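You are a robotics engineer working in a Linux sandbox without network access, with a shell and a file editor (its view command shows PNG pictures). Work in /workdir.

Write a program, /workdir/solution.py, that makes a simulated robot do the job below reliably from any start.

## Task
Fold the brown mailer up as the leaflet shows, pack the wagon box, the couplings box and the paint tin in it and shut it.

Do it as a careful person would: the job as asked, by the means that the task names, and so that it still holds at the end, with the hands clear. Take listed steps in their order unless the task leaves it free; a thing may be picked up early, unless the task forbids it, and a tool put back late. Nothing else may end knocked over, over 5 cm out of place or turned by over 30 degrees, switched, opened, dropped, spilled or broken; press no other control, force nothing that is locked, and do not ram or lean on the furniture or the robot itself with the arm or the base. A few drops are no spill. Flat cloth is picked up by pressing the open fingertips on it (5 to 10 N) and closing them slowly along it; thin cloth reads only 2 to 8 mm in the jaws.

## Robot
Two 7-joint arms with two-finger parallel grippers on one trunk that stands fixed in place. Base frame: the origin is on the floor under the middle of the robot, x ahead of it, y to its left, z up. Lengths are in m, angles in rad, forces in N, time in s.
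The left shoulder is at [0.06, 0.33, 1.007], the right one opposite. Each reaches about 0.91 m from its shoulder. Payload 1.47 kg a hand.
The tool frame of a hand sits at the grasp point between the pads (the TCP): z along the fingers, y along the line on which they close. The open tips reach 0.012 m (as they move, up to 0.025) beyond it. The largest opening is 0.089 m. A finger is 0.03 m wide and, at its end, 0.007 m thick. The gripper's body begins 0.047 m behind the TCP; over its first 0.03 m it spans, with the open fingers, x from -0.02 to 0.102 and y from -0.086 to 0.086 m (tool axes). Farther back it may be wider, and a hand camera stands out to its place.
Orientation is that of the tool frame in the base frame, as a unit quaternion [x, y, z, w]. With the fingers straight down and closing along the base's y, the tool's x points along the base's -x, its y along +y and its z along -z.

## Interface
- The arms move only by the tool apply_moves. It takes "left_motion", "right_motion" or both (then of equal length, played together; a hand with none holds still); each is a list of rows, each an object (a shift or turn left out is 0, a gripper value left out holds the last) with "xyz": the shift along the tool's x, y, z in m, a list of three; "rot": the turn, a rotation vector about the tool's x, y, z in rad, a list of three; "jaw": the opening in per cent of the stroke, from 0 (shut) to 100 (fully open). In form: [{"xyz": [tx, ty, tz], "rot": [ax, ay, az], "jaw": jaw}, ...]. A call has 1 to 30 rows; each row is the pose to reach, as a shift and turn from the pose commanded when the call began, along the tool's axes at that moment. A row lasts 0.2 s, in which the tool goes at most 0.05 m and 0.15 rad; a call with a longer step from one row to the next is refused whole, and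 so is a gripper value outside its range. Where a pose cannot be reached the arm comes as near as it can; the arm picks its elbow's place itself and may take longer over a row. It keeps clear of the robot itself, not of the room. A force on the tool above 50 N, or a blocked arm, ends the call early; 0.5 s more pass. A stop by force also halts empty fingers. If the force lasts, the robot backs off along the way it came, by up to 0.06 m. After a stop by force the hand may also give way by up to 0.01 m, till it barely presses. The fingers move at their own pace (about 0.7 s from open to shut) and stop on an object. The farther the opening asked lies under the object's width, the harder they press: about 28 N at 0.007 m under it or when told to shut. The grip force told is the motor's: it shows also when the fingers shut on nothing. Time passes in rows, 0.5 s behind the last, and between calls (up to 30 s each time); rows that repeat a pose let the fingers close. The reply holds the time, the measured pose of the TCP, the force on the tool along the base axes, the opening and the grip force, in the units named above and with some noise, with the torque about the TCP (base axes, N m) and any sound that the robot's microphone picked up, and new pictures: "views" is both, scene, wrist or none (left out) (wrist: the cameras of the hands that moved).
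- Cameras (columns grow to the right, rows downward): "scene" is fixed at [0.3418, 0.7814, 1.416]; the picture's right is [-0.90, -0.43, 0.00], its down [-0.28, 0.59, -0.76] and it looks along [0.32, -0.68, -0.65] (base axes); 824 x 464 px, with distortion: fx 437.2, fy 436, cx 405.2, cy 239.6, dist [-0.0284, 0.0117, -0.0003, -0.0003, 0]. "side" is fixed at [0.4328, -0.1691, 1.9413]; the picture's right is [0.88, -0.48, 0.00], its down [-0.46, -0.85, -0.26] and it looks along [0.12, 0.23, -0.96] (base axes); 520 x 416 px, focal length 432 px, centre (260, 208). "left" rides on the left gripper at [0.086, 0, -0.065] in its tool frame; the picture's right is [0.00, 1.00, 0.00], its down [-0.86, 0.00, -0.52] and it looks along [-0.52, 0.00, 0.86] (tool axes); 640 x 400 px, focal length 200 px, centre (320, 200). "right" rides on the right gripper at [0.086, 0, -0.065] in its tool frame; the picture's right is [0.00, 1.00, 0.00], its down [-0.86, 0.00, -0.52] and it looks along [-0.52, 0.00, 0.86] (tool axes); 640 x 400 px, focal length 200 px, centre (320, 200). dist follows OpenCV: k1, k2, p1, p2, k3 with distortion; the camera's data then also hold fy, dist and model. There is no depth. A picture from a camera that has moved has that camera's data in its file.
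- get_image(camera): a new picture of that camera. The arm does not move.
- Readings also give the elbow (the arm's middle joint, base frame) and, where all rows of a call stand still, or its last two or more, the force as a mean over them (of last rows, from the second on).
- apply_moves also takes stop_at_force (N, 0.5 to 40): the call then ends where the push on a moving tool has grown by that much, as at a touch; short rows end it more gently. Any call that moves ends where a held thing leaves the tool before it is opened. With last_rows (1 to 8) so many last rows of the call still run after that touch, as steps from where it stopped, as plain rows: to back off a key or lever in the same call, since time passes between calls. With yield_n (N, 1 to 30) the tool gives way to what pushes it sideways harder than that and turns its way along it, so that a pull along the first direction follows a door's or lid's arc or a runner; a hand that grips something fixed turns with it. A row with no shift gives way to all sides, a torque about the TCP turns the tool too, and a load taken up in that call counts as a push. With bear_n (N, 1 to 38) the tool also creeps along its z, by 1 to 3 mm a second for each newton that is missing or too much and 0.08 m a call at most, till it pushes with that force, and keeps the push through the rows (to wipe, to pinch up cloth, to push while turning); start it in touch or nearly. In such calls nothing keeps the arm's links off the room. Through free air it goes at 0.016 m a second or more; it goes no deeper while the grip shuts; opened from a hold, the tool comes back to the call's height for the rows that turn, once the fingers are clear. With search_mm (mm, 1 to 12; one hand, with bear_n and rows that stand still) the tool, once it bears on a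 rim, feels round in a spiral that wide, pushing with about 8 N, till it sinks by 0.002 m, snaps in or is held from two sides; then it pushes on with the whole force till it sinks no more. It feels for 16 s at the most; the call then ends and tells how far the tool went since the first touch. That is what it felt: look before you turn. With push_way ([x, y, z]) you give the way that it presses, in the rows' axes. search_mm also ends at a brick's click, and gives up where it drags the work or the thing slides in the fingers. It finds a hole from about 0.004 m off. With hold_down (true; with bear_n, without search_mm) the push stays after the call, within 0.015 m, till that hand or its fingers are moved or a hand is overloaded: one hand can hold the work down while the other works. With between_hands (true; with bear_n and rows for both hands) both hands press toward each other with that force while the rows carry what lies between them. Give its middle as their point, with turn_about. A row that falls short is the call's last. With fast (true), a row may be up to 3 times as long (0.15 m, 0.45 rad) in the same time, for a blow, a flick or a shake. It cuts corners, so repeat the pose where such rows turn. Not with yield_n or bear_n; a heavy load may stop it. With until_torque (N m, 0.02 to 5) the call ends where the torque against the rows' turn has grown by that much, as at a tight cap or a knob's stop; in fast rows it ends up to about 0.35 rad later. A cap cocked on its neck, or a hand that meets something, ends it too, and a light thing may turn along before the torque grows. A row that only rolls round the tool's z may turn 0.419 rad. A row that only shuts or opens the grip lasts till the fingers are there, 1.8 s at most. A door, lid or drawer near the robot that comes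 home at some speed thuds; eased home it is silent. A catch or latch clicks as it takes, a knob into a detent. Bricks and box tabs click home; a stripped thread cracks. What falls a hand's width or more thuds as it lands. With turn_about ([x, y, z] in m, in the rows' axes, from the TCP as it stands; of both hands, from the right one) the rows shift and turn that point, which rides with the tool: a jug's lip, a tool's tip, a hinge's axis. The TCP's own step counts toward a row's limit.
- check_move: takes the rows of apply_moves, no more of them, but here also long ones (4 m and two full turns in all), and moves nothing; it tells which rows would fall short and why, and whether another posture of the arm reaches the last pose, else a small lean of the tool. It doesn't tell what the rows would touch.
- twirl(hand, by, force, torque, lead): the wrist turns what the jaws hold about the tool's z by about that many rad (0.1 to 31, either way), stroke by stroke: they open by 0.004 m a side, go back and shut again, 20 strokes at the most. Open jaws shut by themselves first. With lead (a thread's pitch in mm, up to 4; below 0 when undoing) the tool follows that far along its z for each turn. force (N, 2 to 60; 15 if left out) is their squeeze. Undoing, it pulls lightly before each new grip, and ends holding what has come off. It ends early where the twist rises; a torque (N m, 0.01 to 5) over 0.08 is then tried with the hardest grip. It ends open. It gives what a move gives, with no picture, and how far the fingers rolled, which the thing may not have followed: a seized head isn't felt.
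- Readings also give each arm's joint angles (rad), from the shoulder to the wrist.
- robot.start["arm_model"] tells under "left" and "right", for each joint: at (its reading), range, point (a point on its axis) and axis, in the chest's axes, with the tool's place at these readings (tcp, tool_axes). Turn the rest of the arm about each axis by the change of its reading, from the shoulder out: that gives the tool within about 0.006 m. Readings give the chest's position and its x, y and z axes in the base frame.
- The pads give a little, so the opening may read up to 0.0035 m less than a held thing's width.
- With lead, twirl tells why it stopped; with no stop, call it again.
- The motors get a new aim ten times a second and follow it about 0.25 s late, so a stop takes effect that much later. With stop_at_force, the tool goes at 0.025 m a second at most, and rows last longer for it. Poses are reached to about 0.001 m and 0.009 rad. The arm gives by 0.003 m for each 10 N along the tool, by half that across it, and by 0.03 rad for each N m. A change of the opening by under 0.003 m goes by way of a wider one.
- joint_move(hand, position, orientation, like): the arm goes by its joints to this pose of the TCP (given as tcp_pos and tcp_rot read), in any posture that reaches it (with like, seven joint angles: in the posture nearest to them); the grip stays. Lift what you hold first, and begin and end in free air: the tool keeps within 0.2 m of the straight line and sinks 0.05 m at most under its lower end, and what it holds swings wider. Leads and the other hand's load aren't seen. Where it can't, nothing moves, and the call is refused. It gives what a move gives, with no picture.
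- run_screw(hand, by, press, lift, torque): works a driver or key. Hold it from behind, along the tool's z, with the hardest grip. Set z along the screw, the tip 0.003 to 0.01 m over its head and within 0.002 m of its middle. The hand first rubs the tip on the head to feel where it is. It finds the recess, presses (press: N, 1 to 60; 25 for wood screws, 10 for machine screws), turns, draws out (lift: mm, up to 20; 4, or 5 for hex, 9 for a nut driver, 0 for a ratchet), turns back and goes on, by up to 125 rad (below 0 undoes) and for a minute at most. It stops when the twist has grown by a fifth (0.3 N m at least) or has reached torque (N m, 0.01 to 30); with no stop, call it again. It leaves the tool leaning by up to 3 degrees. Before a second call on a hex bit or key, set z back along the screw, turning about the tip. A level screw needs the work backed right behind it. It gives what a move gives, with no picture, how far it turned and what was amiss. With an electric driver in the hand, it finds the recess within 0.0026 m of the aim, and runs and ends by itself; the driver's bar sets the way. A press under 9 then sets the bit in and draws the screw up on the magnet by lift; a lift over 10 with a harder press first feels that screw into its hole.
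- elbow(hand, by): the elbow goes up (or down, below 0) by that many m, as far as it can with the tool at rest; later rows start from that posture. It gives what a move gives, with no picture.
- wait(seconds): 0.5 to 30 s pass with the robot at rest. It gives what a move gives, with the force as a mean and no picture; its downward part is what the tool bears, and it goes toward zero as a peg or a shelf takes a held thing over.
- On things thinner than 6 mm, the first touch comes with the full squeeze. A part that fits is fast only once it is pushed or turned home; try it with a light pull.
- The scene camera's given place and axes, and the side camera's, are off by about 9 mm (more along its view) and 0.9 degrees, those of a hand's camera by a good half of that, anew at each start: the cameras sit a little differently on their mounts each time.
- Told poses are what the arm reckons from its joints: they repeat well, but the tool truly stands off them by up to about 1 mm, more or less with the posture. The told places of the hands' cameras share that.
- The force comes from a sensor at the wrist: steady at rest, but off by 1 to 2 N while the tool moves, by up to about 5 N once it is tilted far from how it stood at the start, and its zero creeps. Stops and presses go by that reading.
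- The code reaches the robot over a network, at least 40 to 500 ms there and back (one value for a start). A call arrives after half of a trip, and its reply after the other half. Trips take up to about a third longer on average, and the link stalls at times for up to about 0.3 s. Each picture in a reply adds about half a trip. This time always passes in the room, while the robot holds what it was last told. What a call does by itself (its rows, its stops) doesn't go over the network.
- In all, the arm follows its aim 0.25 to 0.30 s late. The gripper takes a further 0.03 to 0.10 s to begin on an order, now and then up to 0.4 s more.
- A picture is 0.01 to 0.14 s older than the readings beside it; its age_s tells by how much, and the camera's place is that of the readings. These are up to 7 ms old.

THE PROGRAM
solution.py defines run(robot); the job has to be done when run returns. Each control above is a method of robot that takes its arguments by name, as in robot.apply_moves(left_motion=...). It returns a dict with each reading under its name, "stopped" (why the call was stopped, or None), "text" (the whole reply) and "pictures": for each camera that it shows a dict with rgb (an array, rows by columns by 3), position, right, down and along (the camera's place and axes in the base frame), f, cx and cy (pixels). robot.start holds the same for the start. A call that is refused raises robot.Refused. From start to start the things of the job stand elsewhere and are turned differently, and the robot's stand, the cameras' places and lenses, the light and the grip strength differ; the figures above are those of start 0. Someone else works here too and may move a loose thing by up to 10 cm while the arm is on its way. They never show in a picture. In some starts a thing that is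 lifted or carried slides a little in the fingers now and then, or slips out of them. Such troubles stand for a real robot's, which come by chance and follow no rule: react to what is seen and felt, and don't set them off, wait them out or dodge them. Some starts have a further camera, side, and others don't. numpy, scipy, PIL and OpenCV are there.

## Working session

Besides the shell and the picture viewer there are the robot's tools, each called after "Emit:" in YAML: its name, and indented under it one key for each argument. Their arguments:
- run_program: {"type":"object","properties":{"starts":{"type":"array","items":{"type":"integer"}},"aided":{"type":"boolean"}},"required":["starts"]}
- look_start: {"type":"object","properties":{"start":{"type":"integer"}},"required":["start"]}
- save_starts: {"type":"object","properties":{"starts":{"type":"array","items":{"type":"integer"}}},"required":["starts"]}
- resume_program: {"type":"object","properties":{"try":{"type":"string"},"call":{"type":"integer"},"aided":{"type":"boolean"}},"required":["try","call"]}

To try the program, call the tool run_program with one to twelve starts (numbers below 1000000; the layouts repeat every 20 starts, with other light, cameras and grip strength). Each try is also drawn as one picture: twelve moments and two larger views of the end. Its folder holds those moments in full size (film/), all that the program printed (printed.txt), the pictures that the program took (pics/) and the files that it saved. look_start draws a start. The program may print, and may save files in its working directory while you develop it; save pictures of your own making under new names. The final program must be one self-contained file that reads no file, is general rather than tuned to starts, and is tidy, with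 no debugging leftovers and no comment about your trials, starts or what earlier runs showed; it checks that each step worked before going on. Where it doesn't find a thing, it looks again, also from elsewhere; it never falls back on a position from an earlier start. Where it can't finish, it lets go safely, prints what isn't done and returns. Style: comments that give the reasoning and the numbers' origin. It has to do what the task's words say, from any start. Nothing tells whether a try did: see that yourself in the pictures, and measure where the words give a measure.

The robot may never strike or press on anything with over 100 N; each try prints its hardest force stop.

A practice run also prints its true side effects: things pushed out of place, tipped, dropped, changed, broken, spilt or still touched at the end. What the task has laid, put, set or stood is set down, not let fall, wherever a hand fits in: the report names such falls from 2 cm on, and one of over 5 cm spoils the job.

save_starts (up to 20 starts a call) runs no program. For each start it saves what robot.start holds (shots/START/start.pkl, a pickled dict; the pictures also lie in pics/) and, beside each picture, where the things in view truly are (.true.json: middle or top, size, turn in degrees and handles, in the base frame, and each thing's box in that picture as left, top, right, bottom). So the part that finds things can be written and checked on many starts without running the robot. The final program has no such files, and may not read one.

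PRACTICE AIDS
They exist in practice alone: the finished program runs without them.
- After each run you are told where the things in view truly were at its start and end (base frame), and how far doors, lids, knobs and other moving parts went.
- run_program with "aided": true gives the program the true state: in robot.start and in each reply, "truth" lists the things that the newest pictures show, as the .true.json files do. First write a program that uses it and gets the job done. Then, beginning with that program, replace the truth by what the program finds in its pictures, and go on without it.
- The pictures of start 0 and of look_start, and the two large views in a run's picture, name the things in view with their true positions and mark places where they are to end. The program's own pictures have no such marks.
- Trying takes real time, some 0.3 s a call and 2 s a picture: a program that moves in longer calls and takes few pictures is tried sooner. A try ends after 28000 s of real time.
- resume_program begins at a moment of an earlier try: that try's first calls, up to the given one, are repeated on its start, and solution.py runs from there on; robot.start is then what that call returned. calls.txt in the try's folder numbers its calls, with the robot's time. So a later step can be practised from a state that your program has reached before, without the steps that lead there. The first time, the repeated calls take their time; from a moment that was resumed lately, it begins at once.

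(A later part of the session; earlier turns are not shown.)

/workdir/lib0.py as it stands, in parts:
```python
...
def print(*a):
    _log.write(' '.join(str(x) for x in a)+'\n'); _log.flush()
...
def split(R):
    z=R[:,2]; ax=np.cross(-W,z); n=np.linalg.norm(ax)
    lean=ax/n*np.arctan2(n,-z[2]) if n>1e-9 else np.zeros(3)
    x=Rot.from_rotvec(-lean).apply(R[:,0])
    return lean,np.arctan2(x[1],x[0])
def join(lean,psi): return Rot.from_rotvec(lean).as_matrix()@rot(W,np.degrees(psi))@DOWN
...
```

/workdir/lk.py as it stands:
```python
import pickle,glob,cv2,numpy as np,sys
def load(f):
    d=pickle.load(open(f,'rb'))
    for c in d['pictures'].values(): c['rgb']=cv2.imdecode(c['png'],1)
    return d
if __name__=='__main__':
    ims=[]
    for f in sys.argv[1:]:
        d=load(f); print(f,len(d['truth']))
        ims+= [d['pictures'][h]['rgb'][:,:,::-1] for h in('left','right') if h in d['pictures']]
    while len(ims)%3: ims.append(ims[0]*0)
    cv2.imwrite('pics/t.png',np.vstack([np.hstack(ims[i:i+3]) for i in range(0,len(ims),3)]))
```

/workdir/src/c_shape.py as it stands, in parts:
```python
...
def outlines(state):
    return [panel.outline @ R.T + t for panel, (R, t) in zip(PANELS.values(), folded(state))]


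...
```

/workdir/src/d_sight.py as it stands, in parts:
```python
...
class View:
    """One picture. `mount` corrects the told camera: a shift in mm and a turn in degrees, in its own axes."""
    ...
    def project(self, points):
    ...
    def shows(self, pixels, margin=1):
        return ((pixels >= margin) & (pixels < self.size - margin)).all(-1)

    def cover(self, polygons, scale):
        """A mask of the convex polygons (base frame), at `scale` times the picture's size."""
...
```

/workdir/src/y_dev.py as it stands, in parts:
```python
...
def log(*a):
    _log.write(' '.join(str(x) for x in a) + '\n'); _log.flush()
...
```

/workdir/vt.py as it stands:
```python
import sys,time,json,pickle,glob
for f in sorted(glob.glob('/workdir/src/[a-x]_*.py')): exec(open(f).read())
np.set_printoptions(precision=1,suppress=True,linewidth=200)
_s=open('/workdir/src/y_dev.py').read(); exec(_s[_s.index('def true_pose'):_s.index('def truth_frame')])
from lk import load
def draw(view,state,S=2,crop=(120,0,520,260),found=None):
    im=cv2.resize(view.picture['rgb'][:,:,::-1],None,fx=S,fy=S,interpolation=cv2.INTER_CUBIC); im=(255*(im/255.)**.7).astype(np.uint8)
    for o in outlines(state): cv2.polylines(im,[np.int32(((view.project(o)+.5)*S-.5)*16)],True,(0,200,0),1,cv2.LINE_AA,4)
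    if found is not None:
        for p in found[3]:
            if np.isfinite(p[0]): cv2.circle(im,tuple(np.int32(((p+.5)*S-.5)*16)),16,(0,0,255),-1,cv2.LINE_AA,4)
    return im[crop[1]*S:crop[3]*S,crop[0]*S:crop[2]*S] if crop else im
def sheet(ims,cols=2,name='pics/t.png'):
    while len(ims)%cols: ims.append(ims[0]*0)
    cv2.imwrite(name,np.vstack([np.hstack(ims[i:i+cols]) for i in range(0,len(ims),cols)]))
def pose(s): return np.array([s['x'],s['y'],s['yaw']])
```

```bash
cd /workdir && for s in 7 3 2; do echo == $s; ./lg 057 start$s | awk '/STEP lock the left/{f=1} f' | head -17 | cut -c1-215 | sed -E 's/ (rbe|rfe|row|riw|rwt|tf|l)=-?[0-9]+//g'; done
```

```text
== 7
STEP lock the left side wall call=189 t=462
raise t=485 L e[0 -1 1] F[-1 0 1] w20 R e[-4 3 14] F[1 -1 18] w0 | bw=83 fw=83 lfe=82 liw=13 low=52 lwt=44 M[1 1 1] 0 0
up t=488 L e[1 -1 2] F[-2 -2 1] w60 R e[-4 3 14] F[1 -1 18] w0 | bw=83 lbe=90 lfe=90 liw=13 low=90 lwt=46 M[1 1 1] 0 0
RESUME stopped in row 8 (left hand): the held thing left the tool; the comman 0
mid t=492 L e[0 0 1] F[-1 0 2] w46 R e[-4 3 14] F[3 -2 20] w0 | bw=83 lbe=90 lfe=90 liw=48 low=90 lwt=83 M[1 1 1] 0 0
RESUME stopped in row 7 (left hand): the held thing left the tool; the comman 0
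low t=497 L e[0 0 -1] F[-1 -1 -1] w14 R e[-5 4 14] F[1 0 19] w0 | bw=84 lbe=90 lfe=90 liw=106 low=90 lwt=70 M[0 1 1] 0 0
pinch t=499 L e[-1 -1 0] F[0 -1 -5] w9 R e[-5 4 14] F[1 0 19] w0 | bw=84 lbe=90 lfe=90 liw=110 low=90 lwt=70 M[0 1 2] 0 1
9.2
open t=501 R e[-5 3 14] F[1 0 19] w0 | bw=83 lbe=90 lfe=90 liw=109 low=90 lwt=70 M[-1 0 1] 1 0
seat t=506 L e[0 5 12] F[0 -4 24] w0 R e[-5 3 14] F[0 1 18] w0 | bw=83 fw=83 lfe=90 liw=109 low=90 lwt=70 M[-1 0 1] 1 0
away t=512 R e[-5 3 14] F[0 0 19] w0 | bw=83 fw=83 liw=109 low=90 lwt=69 M[-1 0 1] 1 0
clicks 0
share 0.9122807017543859
LOOK v33 t=524 (430,225,740.1,-89) err[0.2 1.8 -0.1] front=83 back=85 lid=61 tuck=77 lfe=82 lbe=81 lo=51 lt=53 li=50 ro=88 rt=85 ri=95
raise t=547 R e[-5 3 13] F[-1 0 17] w0 | bw=83 fw=83 lfe=81 liw=65 low=51 lwt=46 M[2 0 1] 0 0
up t=550 L e[0 2 2] F[-1 2 3] w62 R e[-5 3 13] F[-1 0 17] w0 | bw=83 lbe=87 lfe=87 liw=59 low=78 lwt=56 M[2 0 1] 0 0
== 3
STEP lock the left side wall call=173 t=379
raise t=399 L e[-1 0 1] F[-2 1 1] w20 R e[-4 4 14] F[1 -2 18] w0 | bw=85 fw=83 lfe=81 liw=14 low=52 lwt=44 M[0 0 1] 0 0
up t=402 L e[0 1 1] F[-1 -1 2] w60 R e[-4 4 14] F[1 -2 18] w0 | fw=83 lbe=90 lfe=90 liw=14 low=90 lwt=46 M[0 0 1] 0 0
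mid t=404 L e[0 1 2] F[0 1 2] w48 R e[-4 4 14] F[1 -2 17] w0 | fw=84 lbe=90 lfe=90 liw=41 low=90 lwt=87 M[0 0 1] 0 0
low t=406 L e[2 2 2] F[1 -4 13] w17 R e[-4 4 14] F[1 -2 18] w0 | fw=84 lbe=89 lfe=89 liw=97 low=89 lwt=74 M[0 0 1] 0 0
pinch t=408 L e[0 2 1] F[1 3 0] w9 R e[-4 4 14] F[1 -2 18] w0 | fw=84 lbe=90 lfe=90 liw=110 low=90 lwt=70 M[0 0 1] 0 0
9.2
open t=409 R e[-4 4 14] F[1 -2 18] w0 | fw=84 lbe=90 lfe=90 liw=108 low=90 lwt=71 M[0 0 1] 0 0
HEARD ['heard: click, click']
seat t=414 L e[1 6 11] F[1 0 16] w0 R e[-4 4 14] F[1 -1 17] w0 | bw=85 fw=84 lfe=89 liw=98 low=90 lwt=81 M[-1 0 1] 0 0 | heard: click, click
away t=417 R e[-4 4 14] F[1 -2 18] w0 | bw=85 fw=84 lfe=89 liw=98 low=90 M[-1 0 1] 0 0
clicks 4
share 0.8946078431372549
LOOK v32 t=428 (434,221,739.6,-91) err[-0.6 0.5 0] front=84 back=85 lid=61 tuck=78 lfe=90 lbe=90 lo=89 lt=93 li=95 ro=89 rt=85 ri=95
STEP pack the goods call=195 t=428
drag grip t=436 | bw=85 lbe=90 liw=98 low=90 lwt=81 M[1 1 2] 0 0
2.8
== 2
STEP lock the left side wall call=189 t=403
raise t=423 L e[-1 0 0] F[-1 1 1] w20 R e[-5 4 14] F[0 0 17] w0 | bw=83 fw=83 lbe=81 liw=17 low=49 lwt=46 M[-1 -1 2] 0 0
up t=426 R e[-5 4 14] F[0 0 16] w0 | bw=83 lbe=90 lfe=90 liw=15 low=90 lwt=46 M[-1 -1 2] 0 0
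mid t=428 L e[0 0 0] F[0 0 2] w49 R e[-5 4 14] F[0 0 17] w0 | bw=84 lbe=90 lfe=90 liw=45 low=90 lwt=84 M[-1 -1 2] 0 0
low t=430 L e[2 0 2] F[2 -6 14] w19 R e[-5 4 14] F[-1 1 16] w0 | bw=84 lbe=89 lfe=89 liw=93 low=89 lwt=77 M[-1 0 2] 0 0
pinch t=432 L e[0 0 0] F[-3 -1 3] w9 R e[-5 4 14] F[0 0 17] w0 | bw=83 lbe=90 lfe=90 liw=109 low=90 lwt=71 M[-1 0 2] 0 0
9.299999999999999
open t=434 R e[-5 4 14] F[0 0 17] w0 | bw=83 lbe=90 lfe=90 liw=108 low=90 lwt=71 M[-1 0 2] 0 0
seat t=438 L e[0 6 12] F[0 -3 24] w0 R e[-5 4 14] F[-1 1 16] w0 | bw=83 fw=83 lfe=90 liw=109 low=90 lwt=70 M[-1 0 2] 0 0
away t=443 R e[-5 4 14] F[0 0 17] w0 | bw=83 fw=83 lbe=90 liw=109 low=90 M[-1 0 2] 0 0
clicks 0
share 0.8785714285714286
LOOK v33 t=453 (442,219,739.4,-89) err[0.9 -0.4 -0.4] front=83 back=85 lid=59 tuck=76 lfe=84 lbe=87 lo=49 lt=55 li=50 ro=89 rt=93 ri=95
raise t=475 R e[-5 2 14] F[0 0 16] w0 | bw=83 fw=83 lbe=81 liw=65 low=51 lwt=45 M[0 -1 2] 0 0
up t=477 L e[-1 1 2] F[-1 2 3] w63 R e[-5 2 14] F[0 0 16] w0 | bw=83 lbe=87 lfe=87 liw=58 low=78 lwt=56 M[0 -1 2] 0 0
mid t=480 L e[-3 3 3] F[-6 5 6] w55 R e[-4 2 13] F[2 -2 18] w0 | bw=83 lbe=99 lfe=99 liw=71 low=91 lwt=64 M[1 -2 2] 0 0
low t=482 L e[4 2 12] F[5 -12 35] w40 R e[-3 2 14] F[2 -1 18] w0 | bw=83 lbe=89 lfe=89 liw=81 low=89 lwt=85 M[2 -2 2] 1 0
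```

```bash
cd /workdir && for s in 0 2 3 5 7 8 14 18; do echo == $s; ./lg 057 start$s | awk '/STEP lock the right/{f=1} /STEP lock the left/{f=1;n=0} /^clicks/{n++} f&&n==0' | grep -E "^(curl|low|pinch|unheld|open|seat|TROU|SHORT|RESUME)" | cut -c1-250 | sed -E 's/ (rbe|rfe|lbe|lfe|tf|l)=-?[0-9]+//g; s/ t=[0-9]+//; s/ (low|row)=(89|90)//g; s/ [LR] e\[-?[0-9]+ -?[0-9]+ 1[0-9]\] F\[[-0-9 ]*\] w0 \|/ |/; s/\| heard.*/CLICK/' | cut -c1-150 | grep -v "^open" | head -10; done
```

```text
== 0
curl | bw=65 fw=60 low=17 lwt=15 riw=13 row=59 rwt=27 M[-1 0 1] 0 0
low L e[0 1 3] F[0 0 5] w62 R e[-2 -1 3] F[0 0 6] w18 | liw=5 low=17 lwt=15 riw=95 rwt=76 M[0 -1 1] 0 0
pinch L e[0 1 3] F[0 0 5] w62 R e[-2 -1 1] F[-2 0 4] w9 | liw=5 low=17 lwt=15 riw=110 rwt=70 M[-2 -1 1] 0 0
unheld R e[-1 -1 1] F[-1 0 5] w9 | bw=89 fw=84 riw=110 rwt=70 M[-2 -1 1] 0 0
seat | bw=82 fw=82 riw=109 rwt=70 M[-1 -2 3] 0 1
== 2
curl L e[-1 6 10] F[-2 -1 19] w0 R e[0 -1 0] F[1 -1 0] w89 | bw=64 fw=63 low=15 lwt=19 riw=16 row=45 rwt=46 M[-1 1 2] 0 0
low L e[1 2 3] F[0 0 6] w62 R e[-2 -1 2] F[0 0 4] w22 | liw=7 low=15 lwt=19 riw=81 rwt=85 M[3 0 2] 0 0
pinch L e[0 2 3] F[0 1 5] w62 R e[1 -1 1] F[2 -1 5] w10 | liw=7 low=14 lwt=19 riw=110 rwt=70 M[1 0 2] 0 0
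unheld R e[0 -1 1] F[1 -1 4] w9 | bw=88 fw=86 riw=109 rlw=6 rwt=71 M[0 0 3] 0 0
seat | bw=83 fw=83 riw=100 rlw=6 rwt=79 M[0 0 2] 0 0
low L e[2 0 2] F[2 -6 14] w19 | bw=84 liw=93 lwt=77 riw=99 rwt=80 M[-1 0 2] 0 0
pinch L e[0 0 0] F[-3 -1 3] w9 | bw=83 liw=109 lwt=71 riw=99 rwt=80 M[-1 0 2] 0 0
seat L e[0 6 12] F[0 -3 24] w0 | bw=83 fw=83 liw=109 lwt=70 riw=99 rwt=80 M[-1 0 2] 0 0
== 3
curl | bw=66 fw=64 low=15 lwt=20 riw=15 row=55 rwt=34 M[-1 0 1] 0 0
low L e[0 2 3] F[0 1 5] w62 R e[-3 1 3] F[-2 0 6] w20 | liw=4 low=15 lwt=19 riw=88 rwt=80 M[-1 -2 1] 0 0
pinch L e[-1 2 3] F[0 1 5] w62 R e[-2 1 2] F[-2 0 4] w9 | liw=4 low=14 lwt=19 riw=109 rwt=71 M[-2 -2 1] 0 0
unheld R e[-1 0 2] F[1 -1 6] w9 | bw=89 fw=86 riw=109 rwt=71 M[-2 -2 1] 0 0
seat | bw=85 fw=83 riw=99 rwt=80 M[-1 -2 2] 0 1 CLICK
low L e[2 2 2] F[1 -4 13] w17 | fw=84 liw=97 lwt=74 riw=99 rwt=81 M[0 0 1] 0 0
pinch L e[0 2 1] F[1 3 0] w9 | fw=84 liw=110 lwt=70 riw=99 rwt=81 M[0 0 1] 0 0
seat L e[1 6 11] F[1 0 16] w0 | bw=85 fw=84 liw=98 lwt=81 riw=99 rwt=81 M[-1 0 1] 0 0 CLICK
== 5
curl L e[-1 5 9] F[-1 0 20] w0 | bw=66 fw=65 low=14 lwt=20 riw=12 row=60 rwt=27 M[0 0 1] 0 0
low L e[0 2 3] F[0 0 6] w62 R e[-4 2 4] F[-4 0 5] w20 | liw=3 low=14 lwt=20 riw=87 rwt=81 M[0 -2 1] 0 0
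pinch L e[0 2 3] F[0 0 5] w62 R e[-1 1 2] F[0 0 6] w9 | liw=3 low=14 lwt=20 riw=109 rwt=72 M[-1 -2 1] 0 0
unheld R e[-1 1 2] F[-1 1 3] w9 | bw=89 fw=87 riw=108 rwt=72 M[0 -3 2] 0 0
seat | bw=83 fw=83 riw=100 rwt=80 M[0 -3 1] 1 0
low L e[2 0 1] F[2 -2 8] w16 | fw=84 liw=100 lwt=73 riw=99 rwt=80 M[0 1 1] -1 0
pinch L e[0 -1 1] F[1 1 0] w9 | fw=84 liw=110 lwt=70 riw=99 rwt=80 M[0 0 1] 0 0
seat L e[1 4 12] F[1 -3 22] w0 | bw=84 fw=84 liw=109 lwt=70 riw=99 rwt=80 M[0 0 1] 0 0
== 7
curl L e[-1 5 9] F[-2 -1 19] w0 R e[0 0 -1] F[1 0 1] w89 | bw=66 fw=62 low=18 lwt=20 riw=12 row=59 rwt=27 M[1 2 1] 0 0
low L e[0 1 2] F[0 -1 6] w61 R e[-2 0 5] F[1 0 10] w16 | liw=4 low=17 lwt=20 riw=100 rwt=73 M[0 0 1] 0 0
pinch L e[-1 1 2] F[0 0 5] w61 R e[-2 0 3] F[-1 0 7] w9 | liw=4 low=17 lwt=20 riw=110 rwt=70 M[-1 0 1] 0 0
unheld R e[-2 0 3] F[0 0 7] w9 | bw=87 fw=87 riw=109 rwt=71 M[-1 0 2] 0 0
seat | bw=83 fw=83 riw=101 rwt=78 M[0 0 2] 0 1
RESUME stopped in row 8 (left hand): the held thing left the tool; the comman 0
RESUME stopped in row 7 (left hand): the held thing left the tool; the comman 0
low L e[0 0 -1] F[-1 -1 -1] w14 | bw=84 liw=106 lwt=70 riw=100 rwt=80 M[0 1 1] 0 0
pinch L e[-1 -1 0] F[0 -1 -5] w9 | bw=84 liw=110 lwt=70 riw=100 rwt=80 M[0 1 2] 0 1
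seat L e[0 5 12] F[0 -4 24] w0 | bw=83 fw=83 liw=109 lwt=70 riw=100 rwt=80 M[-1 0 1] 1 0
== 8
curl | bw=65 fw=66 low=13 lwt=21 riw=10 row=65 rwt=17 M[0 0 1] 0 0
low L e[0 2 3] F[0 1 3] w62 R e[-2 1 3] F[-1 0 5] w18 | liw=4 low=14 lwt=21 riw=94 rwt=76 M[1 -3 1] 0 0
pinch L e[0 1 2] F[0 1 4] w62 R e[-1 1 2] F[-2 1 4] w9 | liw=4 low=14 lwt=21 riw=110 rwt=70 M[-1 -3 1] 0 0
unheld R e[-1 1 2] F[-1 1 6] w9 | bw=89 fw=89 riw=109 rwt=71 M[-1 -4 2] 0 0
seat | bw=83 fw=83 riw=100 rwt=79 M[0 -4 2] 0 0
low L e[1 1 0] F[3 -3 10] w16 | fw=84 liw=100 lwt=73 riw=99 rwt=80 M[0 1 1] -1 0
pinch L e[-1 1 -2] F[1 0 4] w9 | fw=84 liw=110 lwt=70 riw=99 rwt=80 M[0 1 1] 0 0
seat L e[0 5 11] F[4 -4 21] w0 | bw=83 fw=83 liw=98 lwt=82 riw=99 rwt=80 M[0 1 1] 0 0 CLICK
== 14
curl L e[-2 5 10] F[-2 -2 19] w0 R e[0 0 0] F[1 -1 1] w89 | bw=66 fw=63 low=13 lwt=20 riw=16 row=45 rwt=46 M[-2 0 2] 0 0
low L e[0 2 3] F[0 1 6] w61 R e[-2 1 5] F[-2 0 6] w20 | liw=6 low=14 lwt=19 riw=87 rwt=81 M[1 -1 2] 0 0
pinch L e[0 1 3] F[0 0 6] w61 R e[-1 1 3] F[-2 0 4] w9 | liw=6 low=13 lwt=19 riw=110 rwt=70 M[-1 -1 2] 0 0
unheld R e[0 1 3] F[1 -1 6] w9 | bw=89 fw=86 riw=109 rwt=71 M[0 -1 3] 0 0
seat | bw=83 fw=83 riw=100 rwt=79 M[1 -1 2] 0 0
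low L e[2 1 1] F[2 1 7] w16 | fw=83 liw=100 lwt=73 riw=99 rwt=80 M[1 -1 2] 0 0
pinch L e[0 0 0] F[0 2 2] w9 | fw=83 liw=110 lwt=70 riw=99 rwt=80 M[1 -1 2] 0 0
seat L e[1 5 12] F[1 -3 24] w0 | bw=83 fw=83 liw=109 lwt=70 riw=99 rwt=80 M[1 -1 2] 0 0
== 18
curl L e[0 5 11] F[-1 -1 21] w0 R e[1 1 -1] F[2 0 0] w89 | bw=64 fw=61 low=13 lwt=21 riw=14 row=59 rwt=26 M[0 0 1] 0 0
low L e[0 2 2] F[0 0 5] w62 R e[-2 0 4] F[-2 0 6] w20 | liw=4 low=13 lwt=21 riw=85 rwt=82 M[1 -2 1] 0 0
pinch L e[0 2 2] F[0 0 5] w62 R e[0 0 3] F[0 1 5] w9 | liw=4 low=14 lwt=21 riw=109 rwt=72 M[0 -2 1] 1 0
RESUME stopped in row 3 (left hand): the held thing left the tool; the comman 5
unheld L e[-1 -1 -3] F[0 0 0] w60 R e[0 0 3] F[0 0 0] w9 | bw=86 fw=85 riw=108 rwt=72 M[0 -1 2] 0 0
seat L e[-1 -1 -3] F[0 0 0] w60 | bw=83 fw=83 riw=103 rwt=77 M[1 -2 2] 0 0
low L e[1 0 2] F[1 -4 13] w17 | fw=83 liw=98 lwt=74 riw=102 rwt=78 M[1 2 1] 0 0
pinch L e[0 0 1] F[-1 1 4] w9 | fw=83 liw=110 lwt=71 riw=102 rwt=78 M[1 2 1] 0 0
seat L e[1 5 11] F[0 -2 22] w0 | bw=83 fw=83 liw=99 lwt=80 riw=102 rwt=78 M[1 2 1] 0 0 CLICK
```

```bash
cd /workdir
F='s/ (rbe|rfe|tf|riw|rwt)=-?[0-9]+//g; s/np.float64//g'; echo == 9; ./lg 057 start9 | grep -E "^(STEP|LOOK|TROUBLE|RESUME|SHORT|edge|work|slide|drag|back|over|held|90)" | sed -E "$F; s/\(array.*//" | cut -c1-170; echo == 13; ./lg 057 start13 | awk '/STEP fold the left/{f=1} f' | head -14 | sed -E "$F" | cut -c1-220; ./lg 057 start13 | grep -E "^(LOOK|edge|work)" | sed -n '3p;8,12p' | cut -c1-150; echo == 18;  ./lg 057 start18 | awk '/STEP lock the left/{f=1} f' | grep -E "LOOK|share|clicks" | cut -c1-200 | head -4
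```

```text
== 9
STEP lay the blank out call=0 t=0
LOOK v4 t=16 (688,258,740.0,122) err[-0.9 -5.1 0.3]
LOOK v4 t=16 (689,260,739.4,122) err
edge 379.73808557256865 flat at 440 220.0
slide 0.35 222.65946797027493 [74.3 140.3 0] 
LOOK v7 t=38 (642,286,739.4,161) err[0 -1.9 -0.9]
slide 0.35 163.3947314252352 [129.3 56.1 0] 
LOOK v9 t=52 (616,295,739.4,-178) err[0.3 -1.8 -0.8]
slide 0.5 131.93877422028407 [136.8 11.9 0] 
LOOK v11 t=66 (592,315,739.4,-157) err[0.4 -1 -0.6]
slide 0.7 100.41349020838807 [140.2 -9.6 0] 
LOOK v13 t=85 (531,291,739.4,-137) err[-0.3 -0.5 -0.6]
slide 0.7 70.87990033147236 [81.3 -33.7 0] 
LOOK v15 t=101 (466,253,739.4,-111) err[-1.4 0.3 -0.7]
slide 1 31.709287322398097 [21.7 -18.5 0] 
LOOK v17 t=114 (438,219,739.4,-87) err[-1.7 -0.1 -0.5]
LOOK v17 t=121 (438,219,739.4,-87) err
LOOK v25 t=138 (439,218,739.4,-87) err[-1 -0.7 -0.5]
LOOK v25 t=138 (438,218,739.4,-86) err
work at ((441.73808557256865), 220)
STEP raise the back wall call=76 t=138
held t=155 R e[-4 3 14] F[0 -1 22] w0 | M[-2 3 2] 0 0
90 t=168 R e[-4 3 14] F[0 -2 22] w0 | bw=70 l=26 M[-1 -1 3] 1 0
over t=173 R e[-5 3 14] F[0 -3 23] w0 | bw=133 l=22 M[-1 -1 2] 1 0
back t=180 | l=12 M[0 -1 3] 1 0
LOOK v27 t=186 (434,217,739.4,-85) err[-2.3 -1.4 0.2] back=70 lid=81 tuck=82
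STEP raise the front wall call=94 t=186
held t=198 L e[0 10 14] F[1 5 25] w0 R e[-1 2 2] F[0 0 0] w42 | bw=70 l=12 M[-1 3 2] 0 0
over t=212 L e[0 10 14] F[1 6 24] w0 R e[-3 1 3] F[-1 -2 3] w14 | bw=70 fw=133 l=12 M[-1 3 2] 0 0
LOOK v29 t=226 (433,219,739.4,-84) err[-1.6 0.4 0.6] front=68 back=68 lid=82 tuck=82
STEP fold the right ears in call=113 t=226
TROUBLE the mailer is not to be seen ['<lambda>:1331', 'fold_ears:1239', 'attempt:1143', 'look:1132']
== 13
STEP fold the left ears in call=114 t=247
SHORT left [-157.1 98.9 50.2] for [-142.7 94 43.7] [-0.367, 0.607, -0.143, 1.866, 0.862, 1.306, -0.998] [-14.1 8.3 9] [4.3 -2.8 17.2]
TROUBLE the left hand fell short ['act:1232', 'ear:782', 'go:193']
SHORT right [58.1 -3.3 244.5] for [55.8 -2.8 260] [0.653, 0.459, 0.318, 1.471, 0.024, 1.025, 2.471] [-0.4 0.7 -0.7] [0 -0.2 0]
share 0.9562043795620438
LOOK v28 t=272 (435,245,739.6,-88) err[-0.3 0.2 0.2] front=64 back=54 lid=64 tuck=65 lt=3
ear t=295 L e[-1 1 1] F[-3 1 0] w0 R e[-2 2 14] F[5 -2 19] w0 | bw=53 fw=64 M[6 -2 1] 0 0
off t=298 R e[-2 2 14] F[5 -2 19] w0 | bw=54 fw=64 l=8 M[6 -2 1] 0 0
ear t=305 R e[-2 2 14] F[4 -2 18] w0 | bw=54 fw=64 lfe=143 M[6 -2 1] 0 0
off t=307 R e[-2 2 14] F[4 -1 18] w0 | bw=54 fw=64 lfe=77 l=8 M[6 -2 1] 0 0
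pushed t=313 L e[-2 1 3] F[-4 0 6] w89 R e[-2 2 13] F[4 -1 18] w0 | bw=54 fw=64 lfe=77 M[6 -2 1] 0 0
curl t=318 L e[0 0 1] F[-2 0 0] w89 R e[-2 2 13] F[3 -2 18] w0 | bw=54 fw=64 lfe=77 liw=14 low=45 lwt=44 M[6 -2 1] 0 0
off t=321 R e[-3 2 13] F[4 -1 18] w0 | bw=54 fw=64 lfe=77 low=20 lwt=19 l=8 M[6 -2 1] 0 0
share 0.9564164648910412
edge 187.3154146482388 flat at 359.89183895101417 243.03565615598473
work at (440, np.float64(253.03565615598473))
LOOK v18 t=111 (361,236,739.6,-84) err[0.3 0.4 -0.1] back=70 lid=79 tuck=82
LOOK v20 t=131 (440,253,739.6,-90) err[-0.4 0.3 0.3] back=69 lid=79 tuck=80
LOOK v22 t=172 (438,254,739.6,-90) err[0.2 0.8 0.3] front=68 back=69 lid=79 tuck=80
LOOK v24 t=216 (438,254,739.6,-90) err[0.1 0.4 0.3] front=64 back=64 lid=74 tuck=75 rfe=83 rbe=56
== 18
clicks 2
share 0.9157427937915743
LOOK v39 t=445 (443,219,739.6,-88) err[-1.8 1.3 0.2] front=84 back=83 lid=59 tuck=77 lfe=80 lbe=84 lo=88 lt=57 rfe=90 rbe=90 ro=89 rt=85 ri=95
clicks 2
```

```bash
cd /workdir && ./lg 057 start3 | awk '/STEP pack/{f=1} f' | sed -E 's/ [lr][a-z]{2}=-?[0-9]+//g; s/np.float64//g' | cut -c1-200 | head -24; ls runs/057_start3/view* | tail -9; cat > lv.py <<'EOF'
import sys,glob; from lk import *
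ims=[]
for a in sys.argv[2:]:
    s,n=a.split(':'); d=load(glob.glob(f'runs/{sys.argv[1]}_start{s}/view_{int(n):03d}*')[0]); ims.append(list(d['pictures'].values())[0]['rgb'][:,:,::-1])
c=3 if len(ims)>4 or len(ims)==3 else 2
while len(ims)%c: ims.append(ims[0]*0)
cv2.imwrite('pics/t.png',np.vstack([np.hstack(ims[i:i+c]) for i in range(0,len(ims),c)]))
EOF
python3 lv.py 057 3:34 3:35
```

```text
STEP pack the goods call=195 t=428
drag grip t=436 | bw=85 l=-24 tf=17 M[1 1 2] 0 0
2.8
dragged t=439 | bw=85 l=-23 tf=17 M[1 1 1] 0 0
share 0.9353099730458221
LOOK v34 t=445 (429,130,739.6,-90) err[-1.6 0.8 0] front=87 back=83 tuck=78 lo=89 lt=93 li=95 ro=89 rt=85 ri=95
hover (array([458.8, -351.5, 745.6]), (-2.412918532973924)) (array([458.1, -354.7, 745.4]), (-2.564550112892162))
at t=459 | bw=85 fw=84 l=-23 tf=17 M[1 2 1] 0 0
grip t=461 | bw=85 fw=84 l=-23 tf=17 M[1 2 1] 0 0
41.2 [0 -0.4 0.4]
over t=465 | bw=85 fw=84 l=-23 M[1 2 1] 0 0
41.2
down t=466 | bw=85 fw=84 M[0 2 1] 0 0 | stopped in row 5 (right hand)
[-0.3 0.6 0.7]
packed t=469 | bw=85 fw=84 l=-23 tf=17 M[0 2 1] 0 0
tray [('wagon box', None), ('couplings box', (array([407.7, 28.8, 3]), (-18.61261612328259))), ('paint tin', (array([338.9, 55 , 3]), (73.72040606246925)))]
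wagon box None
wagon box None
wagon box None
wagon box None
wagon box None
TROUBLE the wagon box is not to be seen ['pack_goods:1304', 'look_for_goods:1161']
18:40:12
runs/057_start3/view_032_left.pkl
runs/057_start3/view_033_right.pkl
runs/057_start3/view_034_right.pkl
runs/057_start3/view_035_right.pkl
runs/057_start3/view_036_right.pkl
runs/057_start3/view_037_right.pkl
runs/057_start3/view_038_right.pkl
runs/057_start3/view_039_right.pkl
runs/057_start3/view_040_right.pkl
```

View /workdir/pics/t.png

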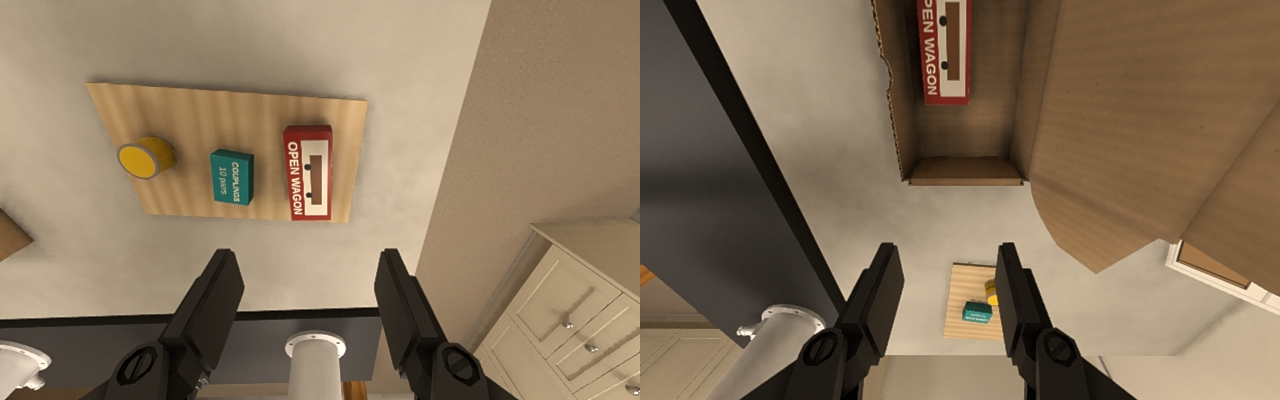

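```bash
cd /workdir && for s in 0 2 3 5 7 8 14 18; do ./lg 057 start$s | grep -E "^seat" | head -1 | sed -E 's/ (rbe|rfe|lbe|lfe|tf|l|row|bw|fw)=-?[0-9]+//g' | cut -c1-130; done; cat > g5.py <<'EOF'
exec(open('vt.py').read())
def fte(views, blank):
    nearest = np.vstack(outlines(blank))[:, 0].min() + 25
    x, y = np.meshgrid(np.arange(nearest + 60, 100, -5), np.arange(-200, 550, 10), indexing="ij")
    points = np.stack([x, y, 0 * x + blank["z"]], -1).reshape(-1, 3)
    grey, count = np.zeros(len(points)), np.zeros(len(points))
    for view in views:
        pixels = view.project(points)
        seen = np.nonzero(view.shows(pixels))[0]
        column, row = pixels[seen].round().astype(int).T
        grey[seen] += (abs(view.red[row, column]) < 0.08) & (view.light[row, column] > 0.6)
        count[seen] += 1 - view.cover(outlines(blank), 1)[row, column]
    return x[:,0], grey.reshape(x.shape).sum(1) / (count.reshape(x.shape).sum(1) + 1)
for run in sorted(glob.glob('runs/057_*')):
    D=[load(f) for f in sorted(glob.glob(run+'/view_*'))[:5]]
    views=[View(h,p,740,D[4]['mounts'][h]) for d in D[:4] for h,p in d['pictures'].items()]
    x,sh=fte(views,D[4]['state']); i=np.argmax(sh[:-4]-sh[4:]); print(run[9:],round(x[0]),round(x[i+2]),''.join(str(min(9,int(v*10))) for v in sh), [l for l in open(run+'/log.txt') if l.startswith('edge ') and 'flat' in l][0][:9])
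EOF
python3 g5.py
```

```text
seat t=428 R e[-6 2 12] F[-1 1 15] w0 | riw=109 rwt=70 M[-1 -2 3] 0 1
seat t=348 R e[-4 2 12] F[0 1 14] w0 | riw=100 rlw=6 rwt=79 M[0 0 2] 0 0
seat t=368 R e[-4 3 12] F[-1 1 15] w0 | riw=99 rwt=80 M[-1 -2 2] 0 1 | heard: click, click
seat t=422 R e[-5 3 12] F[-1 2 14] w0 | riw=100 rwt=80 M[0 -3 1] 1 0
seat t=450 R e[-5 3 12] F[-1 1 15] w0 | riw=101 rwt=78 M[0 0 2] 0 1
seat t=359 R e[-5 3 11] F[-1 0 16] w0 | riw=100 rwt=79 M[0 -4 2] 0 0
seat t=374 R e[-4 3 12] F[-1 1 13] w0 | riw=100 rwt=79 M[1 -1 2] 0 0
seat t=388 L e[-1 -1 -3] F[0 0 0] w60 R e[-3 3 12] F[0 2 11] w0 | riw=103 rwt=77 M[1 -2 2] 0 0
start0 511 386 99999999999999999999999970000000000000000000000000000000100000000000000000000000000 edge 390.
start13 272 192 99999999999999999300000000000000000 edge 187.
start14 308 243 999999999999972000000000000000000000000000 edge 242.
start18 481 391 99999999999999999981000000000000000000000000000000010000000000000000000000000 edge 390.
start2 294 234 899999999992000020000000000000000000000 edge 233.
start3 262 187 999999999999999000000000000000000 edge 192.
start5 285 190 9999999999999999998600000000000000000 edge 189.
start7 301 241 99999999999963000100000000000000000000000 edge 236.
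start8 284 194 8888999999999999999600000000000000000 edge 189.
start9 500 435 99999999999963111111111000000000000000000000000000000000000000000000000000000000 edge 379.
```

```bash
cd /workdir && wc -l src/*.py && cat src/a_geom.py src/b_rig.py
```

```text
   82 src/a_geom.py
  172 src/b_rig.py
   84 src/c_shape.py
  265 src/d_sight.py
   62 src/e_place.py
  215 src/f_fold.py
   49 src/g_pack.py
  128 src/h_shut.py
  293 src/i_job.py
   63 src/y_dev.py
 1413 total
import re
from collections import namedtuple

import cv2
import numpy as np
from scipy.optimize import least_squares
from scipy.spatial.transform import Rotation

HANDS = ("left", "right")
U, V, W = np.eye(3)
OPEN = 89.0  # largest opening of the jaws
CARD = 3.0  # thickness of the card

# A hand's pose: place of the TCP, tool axes as columns, opening of the jaws.
Pose = namedtuple("Pose", "p R w")


class Trouble(Exception):
    """A step did not go as planned."""


def unit(v):
    v = np.asarray(v, float)
    return v / np.linalg.norm(v)


def rot(axis, degrees):
    return Rotation.from_rotvec(unit(axis) * np.radians(degrees)).as_matrix()


def sin(degrees):
    return np.sin(np.radians(degrees))


def cos(degrees):
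    return np.cos(np.radians(degrees))


def wrap(degrees, period=360):
    return (degrees + period / 2) % period - period / 2


def heading(v):
    return np.degrees(np.arctan2(v[1], v[0]))


def tool(camera, lean=0.0, toward=U):
    """Tool axes: fingers down and the camera on the side `camera`, then the
    wrist leant by `lean` degrees toward the level direction `toward`."""
    x = unit(camera)
    return rot(np.cross(W, toward), lean) @ np.stack([x, np.cross(-W, x), -W], 1)


def tip_length(w):
    """How far the tips reach beyond the TCP: the fingers swing on links 55 mm
    long, which gives the data sheet's 12 mm when open and 24.5 mm when shut."""
    return np.sqrt(55 ** 2 - (w / 2 - 9) ** 2) - 29.9


def tip_at(point, R, w=0.0, toward=None):
    """The pose with the middle between the tips at `point`, or, given a
    direction, with the tip of the pad that lies on that side."""
    side = 0 if toward is None else np.sign(R[:, 1] @ toward)
    return Pose(np.asarray(point, float) - R @ [0, side * w / 2, tip_length(w)], R, w)


def shifted(pose, by):
    return Pose(pose.p + by, pose.R, pose.w)


def backed(pose, by):
    return shifted(pose, -by * pose.R[:, 2])


def between(a, b, t):
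    turn = Rotation.from_matrix(b.R @ a.R.T).as_rotvec()
    return Pose(a.p + (b.p - a.p) * t, Rotation.from_rotvec(turn * t).as_matrix() @ a.R, a.w + (b.w - a.w) * t)


def angle_between(a, b):
    return np.degrees(Rotation.from_matrix(b.R @ a.R.T).magnitude())


# How far the arm gives, in mm for each N, away from its shoulder, across that and upward.
# The joints' give adds to the wrist's, and couples the first and the last.
COMPLIANCE = np.array([[0.6, 0, 0.24], [0, 0.7, 0], [0.24, 0, 0.49]])

SHOULDER = {"left": np.array([60, 330, 1007]), "right": np.array([60, -330, 1007])}
SIDE = {"left": -1, "right": 1}
OTHER = {"left": "right", "right": "left"}


class Rig:
    """Moves the two hands. Poses are in mm in the work frame, which is set on the mailer."""

    def __init__(self, robot):
        self.robot = robot
        self.reading = robot.start
        self.origin, self.axes = np.zeros(3), np.eye(3)
        self.told = {hand: self.sensed_in_base(hand) for hand in HANDS}
        self.pressing = set()
        self.problem = None
        self.clicks = 0

    def to_base(self, pose):
        return Pose(self.origin + self.axes @ pose.p, self.axes @ pose.R, pose.w)

    def from_base(self, pose):
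        return Pose(self.axes.T @ (pose.p - self.origin), self.axes.T @ pose.R, pose.w)

    def sensed_in_base(self, hand):
        return Pose(np.array(self.reading[hand + "_tcp_pos"]) * 1000,
                    Rotation.from_quat(self.reading[hand + "_tcp_rot"]).as_matrix(),
                    float(np.clip(self.reading[hand + "_gripper_width"] * 1000, 0, OPEN)))

    def sensed(self, hand):
        return self.from_base(self.sensed_in_base(hand))

    def aim(self, hand):
        return self.from_base(self.told[hand])

    def shoulder(self, hand):
        return self.axes.T @ (SHOULDER[hand] - self.origin)

    def force(self, hand):
        return self.axes.T @ np.array(self.reading[hand + "_force"])

    def settle(self, hand):
        """Count further moves from where the hand is; right only while it bears on nothing."""
        self.told[hand] = self.sensed_in_base(hand)._replace(w=self.told[hand].w)

    def move(self, left=None, right=None, step=45.0, carrying=False, **options):
        """Take the hands through their poses in step with each other, `step` mm and at most
        8 degrees a row (the limits are 50 mm and 8.6 degrees). False if the robot stopped."""
        ways = {hand: [way] if isinstance(way, Pose) else list(way)
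                for hand, way in zip(HANDS, (left, right)) if way is not None}
        for hand in self.pressing:  # without rows an arm would ease off
            ways.setdefault(hand, [self.aim(hand)])
        last = {hand: self.aim(hand) for hand in ways}
        rows, stops = [], []
        for i in range(max(len(way) for way in ways.values())):
            goal = {hand: way[min(i, len(way) - 1)] for hand, way in ways.items()}
            count = max(max(np.linalg.norm(goal[h].p - last[h].p) / step, angle_between(last[h], goal[h]) / 8)
                        for h in ways)
            count = max(1, int(np.ceil(count - 1e-6)))
            rows += [{h: between(last[h], goal[h], k / count) for h in ways} for k in range(1, count + 1)]
            last = goal
        while rows:
            part, rows = rows[:30], rows[30:]
            motions = {}
            for hand in ways:
                p, R, _ = self.aim(hand)
                motions[hand + "_motion"] = [
                    {"xyz": list(R.T @ (row[hand].p - p) / 1000),
                     "rot": list(Rotation.from_matrix(R.T @ row[hand].R).as_rotvec()),
                     "jaw": float(np.clip(row[hand].w / OPEN * 100, 0, 100))} for row in part]
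            self.reading = self.robot.apply_moves(**motions, **options)
            heard(self.reading)
            self.clicks += self.reading["text"].count("click")
            for hand in ways:
                self.told[hand] = self.to_base(part[-1][hand])
            stop = self.reading["stopped"]
            if stop:
                for hand in ways:
                    self.settle(hand)
                self.problem = stop
                # Card that slides out from between the fingers is reported like a dropped load, and
                # a finger that skids on card can jolt the force sensor. Neither is an obstacle,
                # unless the robot stops at the same place again.
                row = re.search(r"row (\d+)", stop)
                if carrying or not row or not re.search("left the tool|passed its limit", stop):
                    return False
                to_go = len(part + rows) - int(row.group(1))
                log('RESUME', stop[:70], to_go)
                if len(stops) == 3 or "passed its limit" in stop and stops and stops[-1] - to_go < 2:
                    return False
                stops.append(to_go)
                rest = part[max(int(row.group(1)) - 2, 0):] + rows
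                rows = [{h: between(self.aim(h), rest[0][h], 0.5)._replace(w=rest[0][h].w) for h in ways}] + rest
                continue
            for hand in ways:
                # No push asked for here bends the arm this far.
                if np.linalg.norm(self.sensed(hand).p - self.aim(hand).p) > (26 if hand in self.pressing else 15):
                    self.settle(hand)
                    self.problem = "the %s hand fell short" % hand
                    log('SHORT', hand, self.sensed(hand).p, 'for', part[-1][hand].p, self.reading[hand + '_joint angles'], self.force('left'), self.force('right'))
                    return False
        return True

    def go(self, left=None, right=None, **options):
        """A move that must not be stopped."""
        if not self.move(left, right, **options):
            raise Trouble(self.problem)

    def ready(self, **poses):
        """Through free air to poses with the fingers about down, in the arms' plain posture: elbow
        up, wrist straight. Left to itself an arm drifts into postures with a joint at its end."""
        near = {}
        for hand, pose in poses.items():
            p, R, _ = self.to_base(pose)
            sign = SIDE[hand]
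            out = heading(p - SHOULDER[hand])
            like = np.array([sign * np.radians(out), 0, 0, 2, 0, 1.2, -sign * np.radians(wrap(heading(R[:, 0]) - out))])
            joints = self.reading[hand + "_joint angles"]
            off = np.abs(joints - like)
            if max(off[0], off[2], off[4], off[6] / 3.4) < 0.6 and joints[5] > 0.2:
                near[hand] = pose._replace(w=self.aim(hand).w)
                continue
            self.reading = self.robot.joint_move(hand=hand, position=list(p / 1000), like=list(like),
                                                 orientation=list(Rotation.from_matrix(R).as_quat()))
            self.settle(hand)
            if self.reading["stopped"]:
                raise Trouble(self.reading["stopped"])
        if near:
            self.go(**near)
        for hand in near:
            self.settle(hand)

    def give(self, hand, point, force):
        """How far beyond `point` the hand must aim to push there with `force`."""
        ahead = unit((point - self.shoulder(hand)) * [1, 1, 0])
        basis = np.stack([ahead, np.cross(W, ahead), W], 1)
        return basis @ COMPLIANCE @ basis.T @ force

    def press(self, hand, touch, force):
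        """Hold the card with the finger tips, which meet it at the pose `touch`."""
        self.go(**{hand: shifted(touch, 6 * W)})
        self.settle(hand)
        zero = self.force(hand)
        self.pressing.add(hand)
        # Straight down at first, or the tips would skid before they bite.
        full = self.give(hand, touch.p, force)
        self.go(**{hand: [shifted(touch, full * [0.2, 0.2, 0.4]), shifted(touch, full)]}, step=7)
        missing = force + self.force(hand) - zero
        if np.linalg.norm(missing) > 3:
            self.go(**{hand: shifted(self.aim(hand), np.clip(self.give(hand, touch.p, missing), -5, 5))})

    def unpress(self, hand, then=()):
        self.pressing.discard(hand)
        self.go(**{hand: [shifted(self.sensed(hand), 12 * W), *then]})


    def retreat(self):
        """Let go of whatever the hands hold or press, and take them up out of the way."""
        self.pressing.clear()
        ways = {}
        for hand in HANDS:
            self.settle(hand)
            pose = self.sensed(hand)
            if pose.w > self.aim(hand).w + 1.5:
                pose = pose._replace(w=min(pose.w + 25, OPEN))
            back = backed(pose, 70 if pose.p[2] < 230 else 0)
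            ways[hand] = [pose, pose, back, shifted(back, max(260 - back.p[2], 0) * W)]
        self.move(**ways)
```

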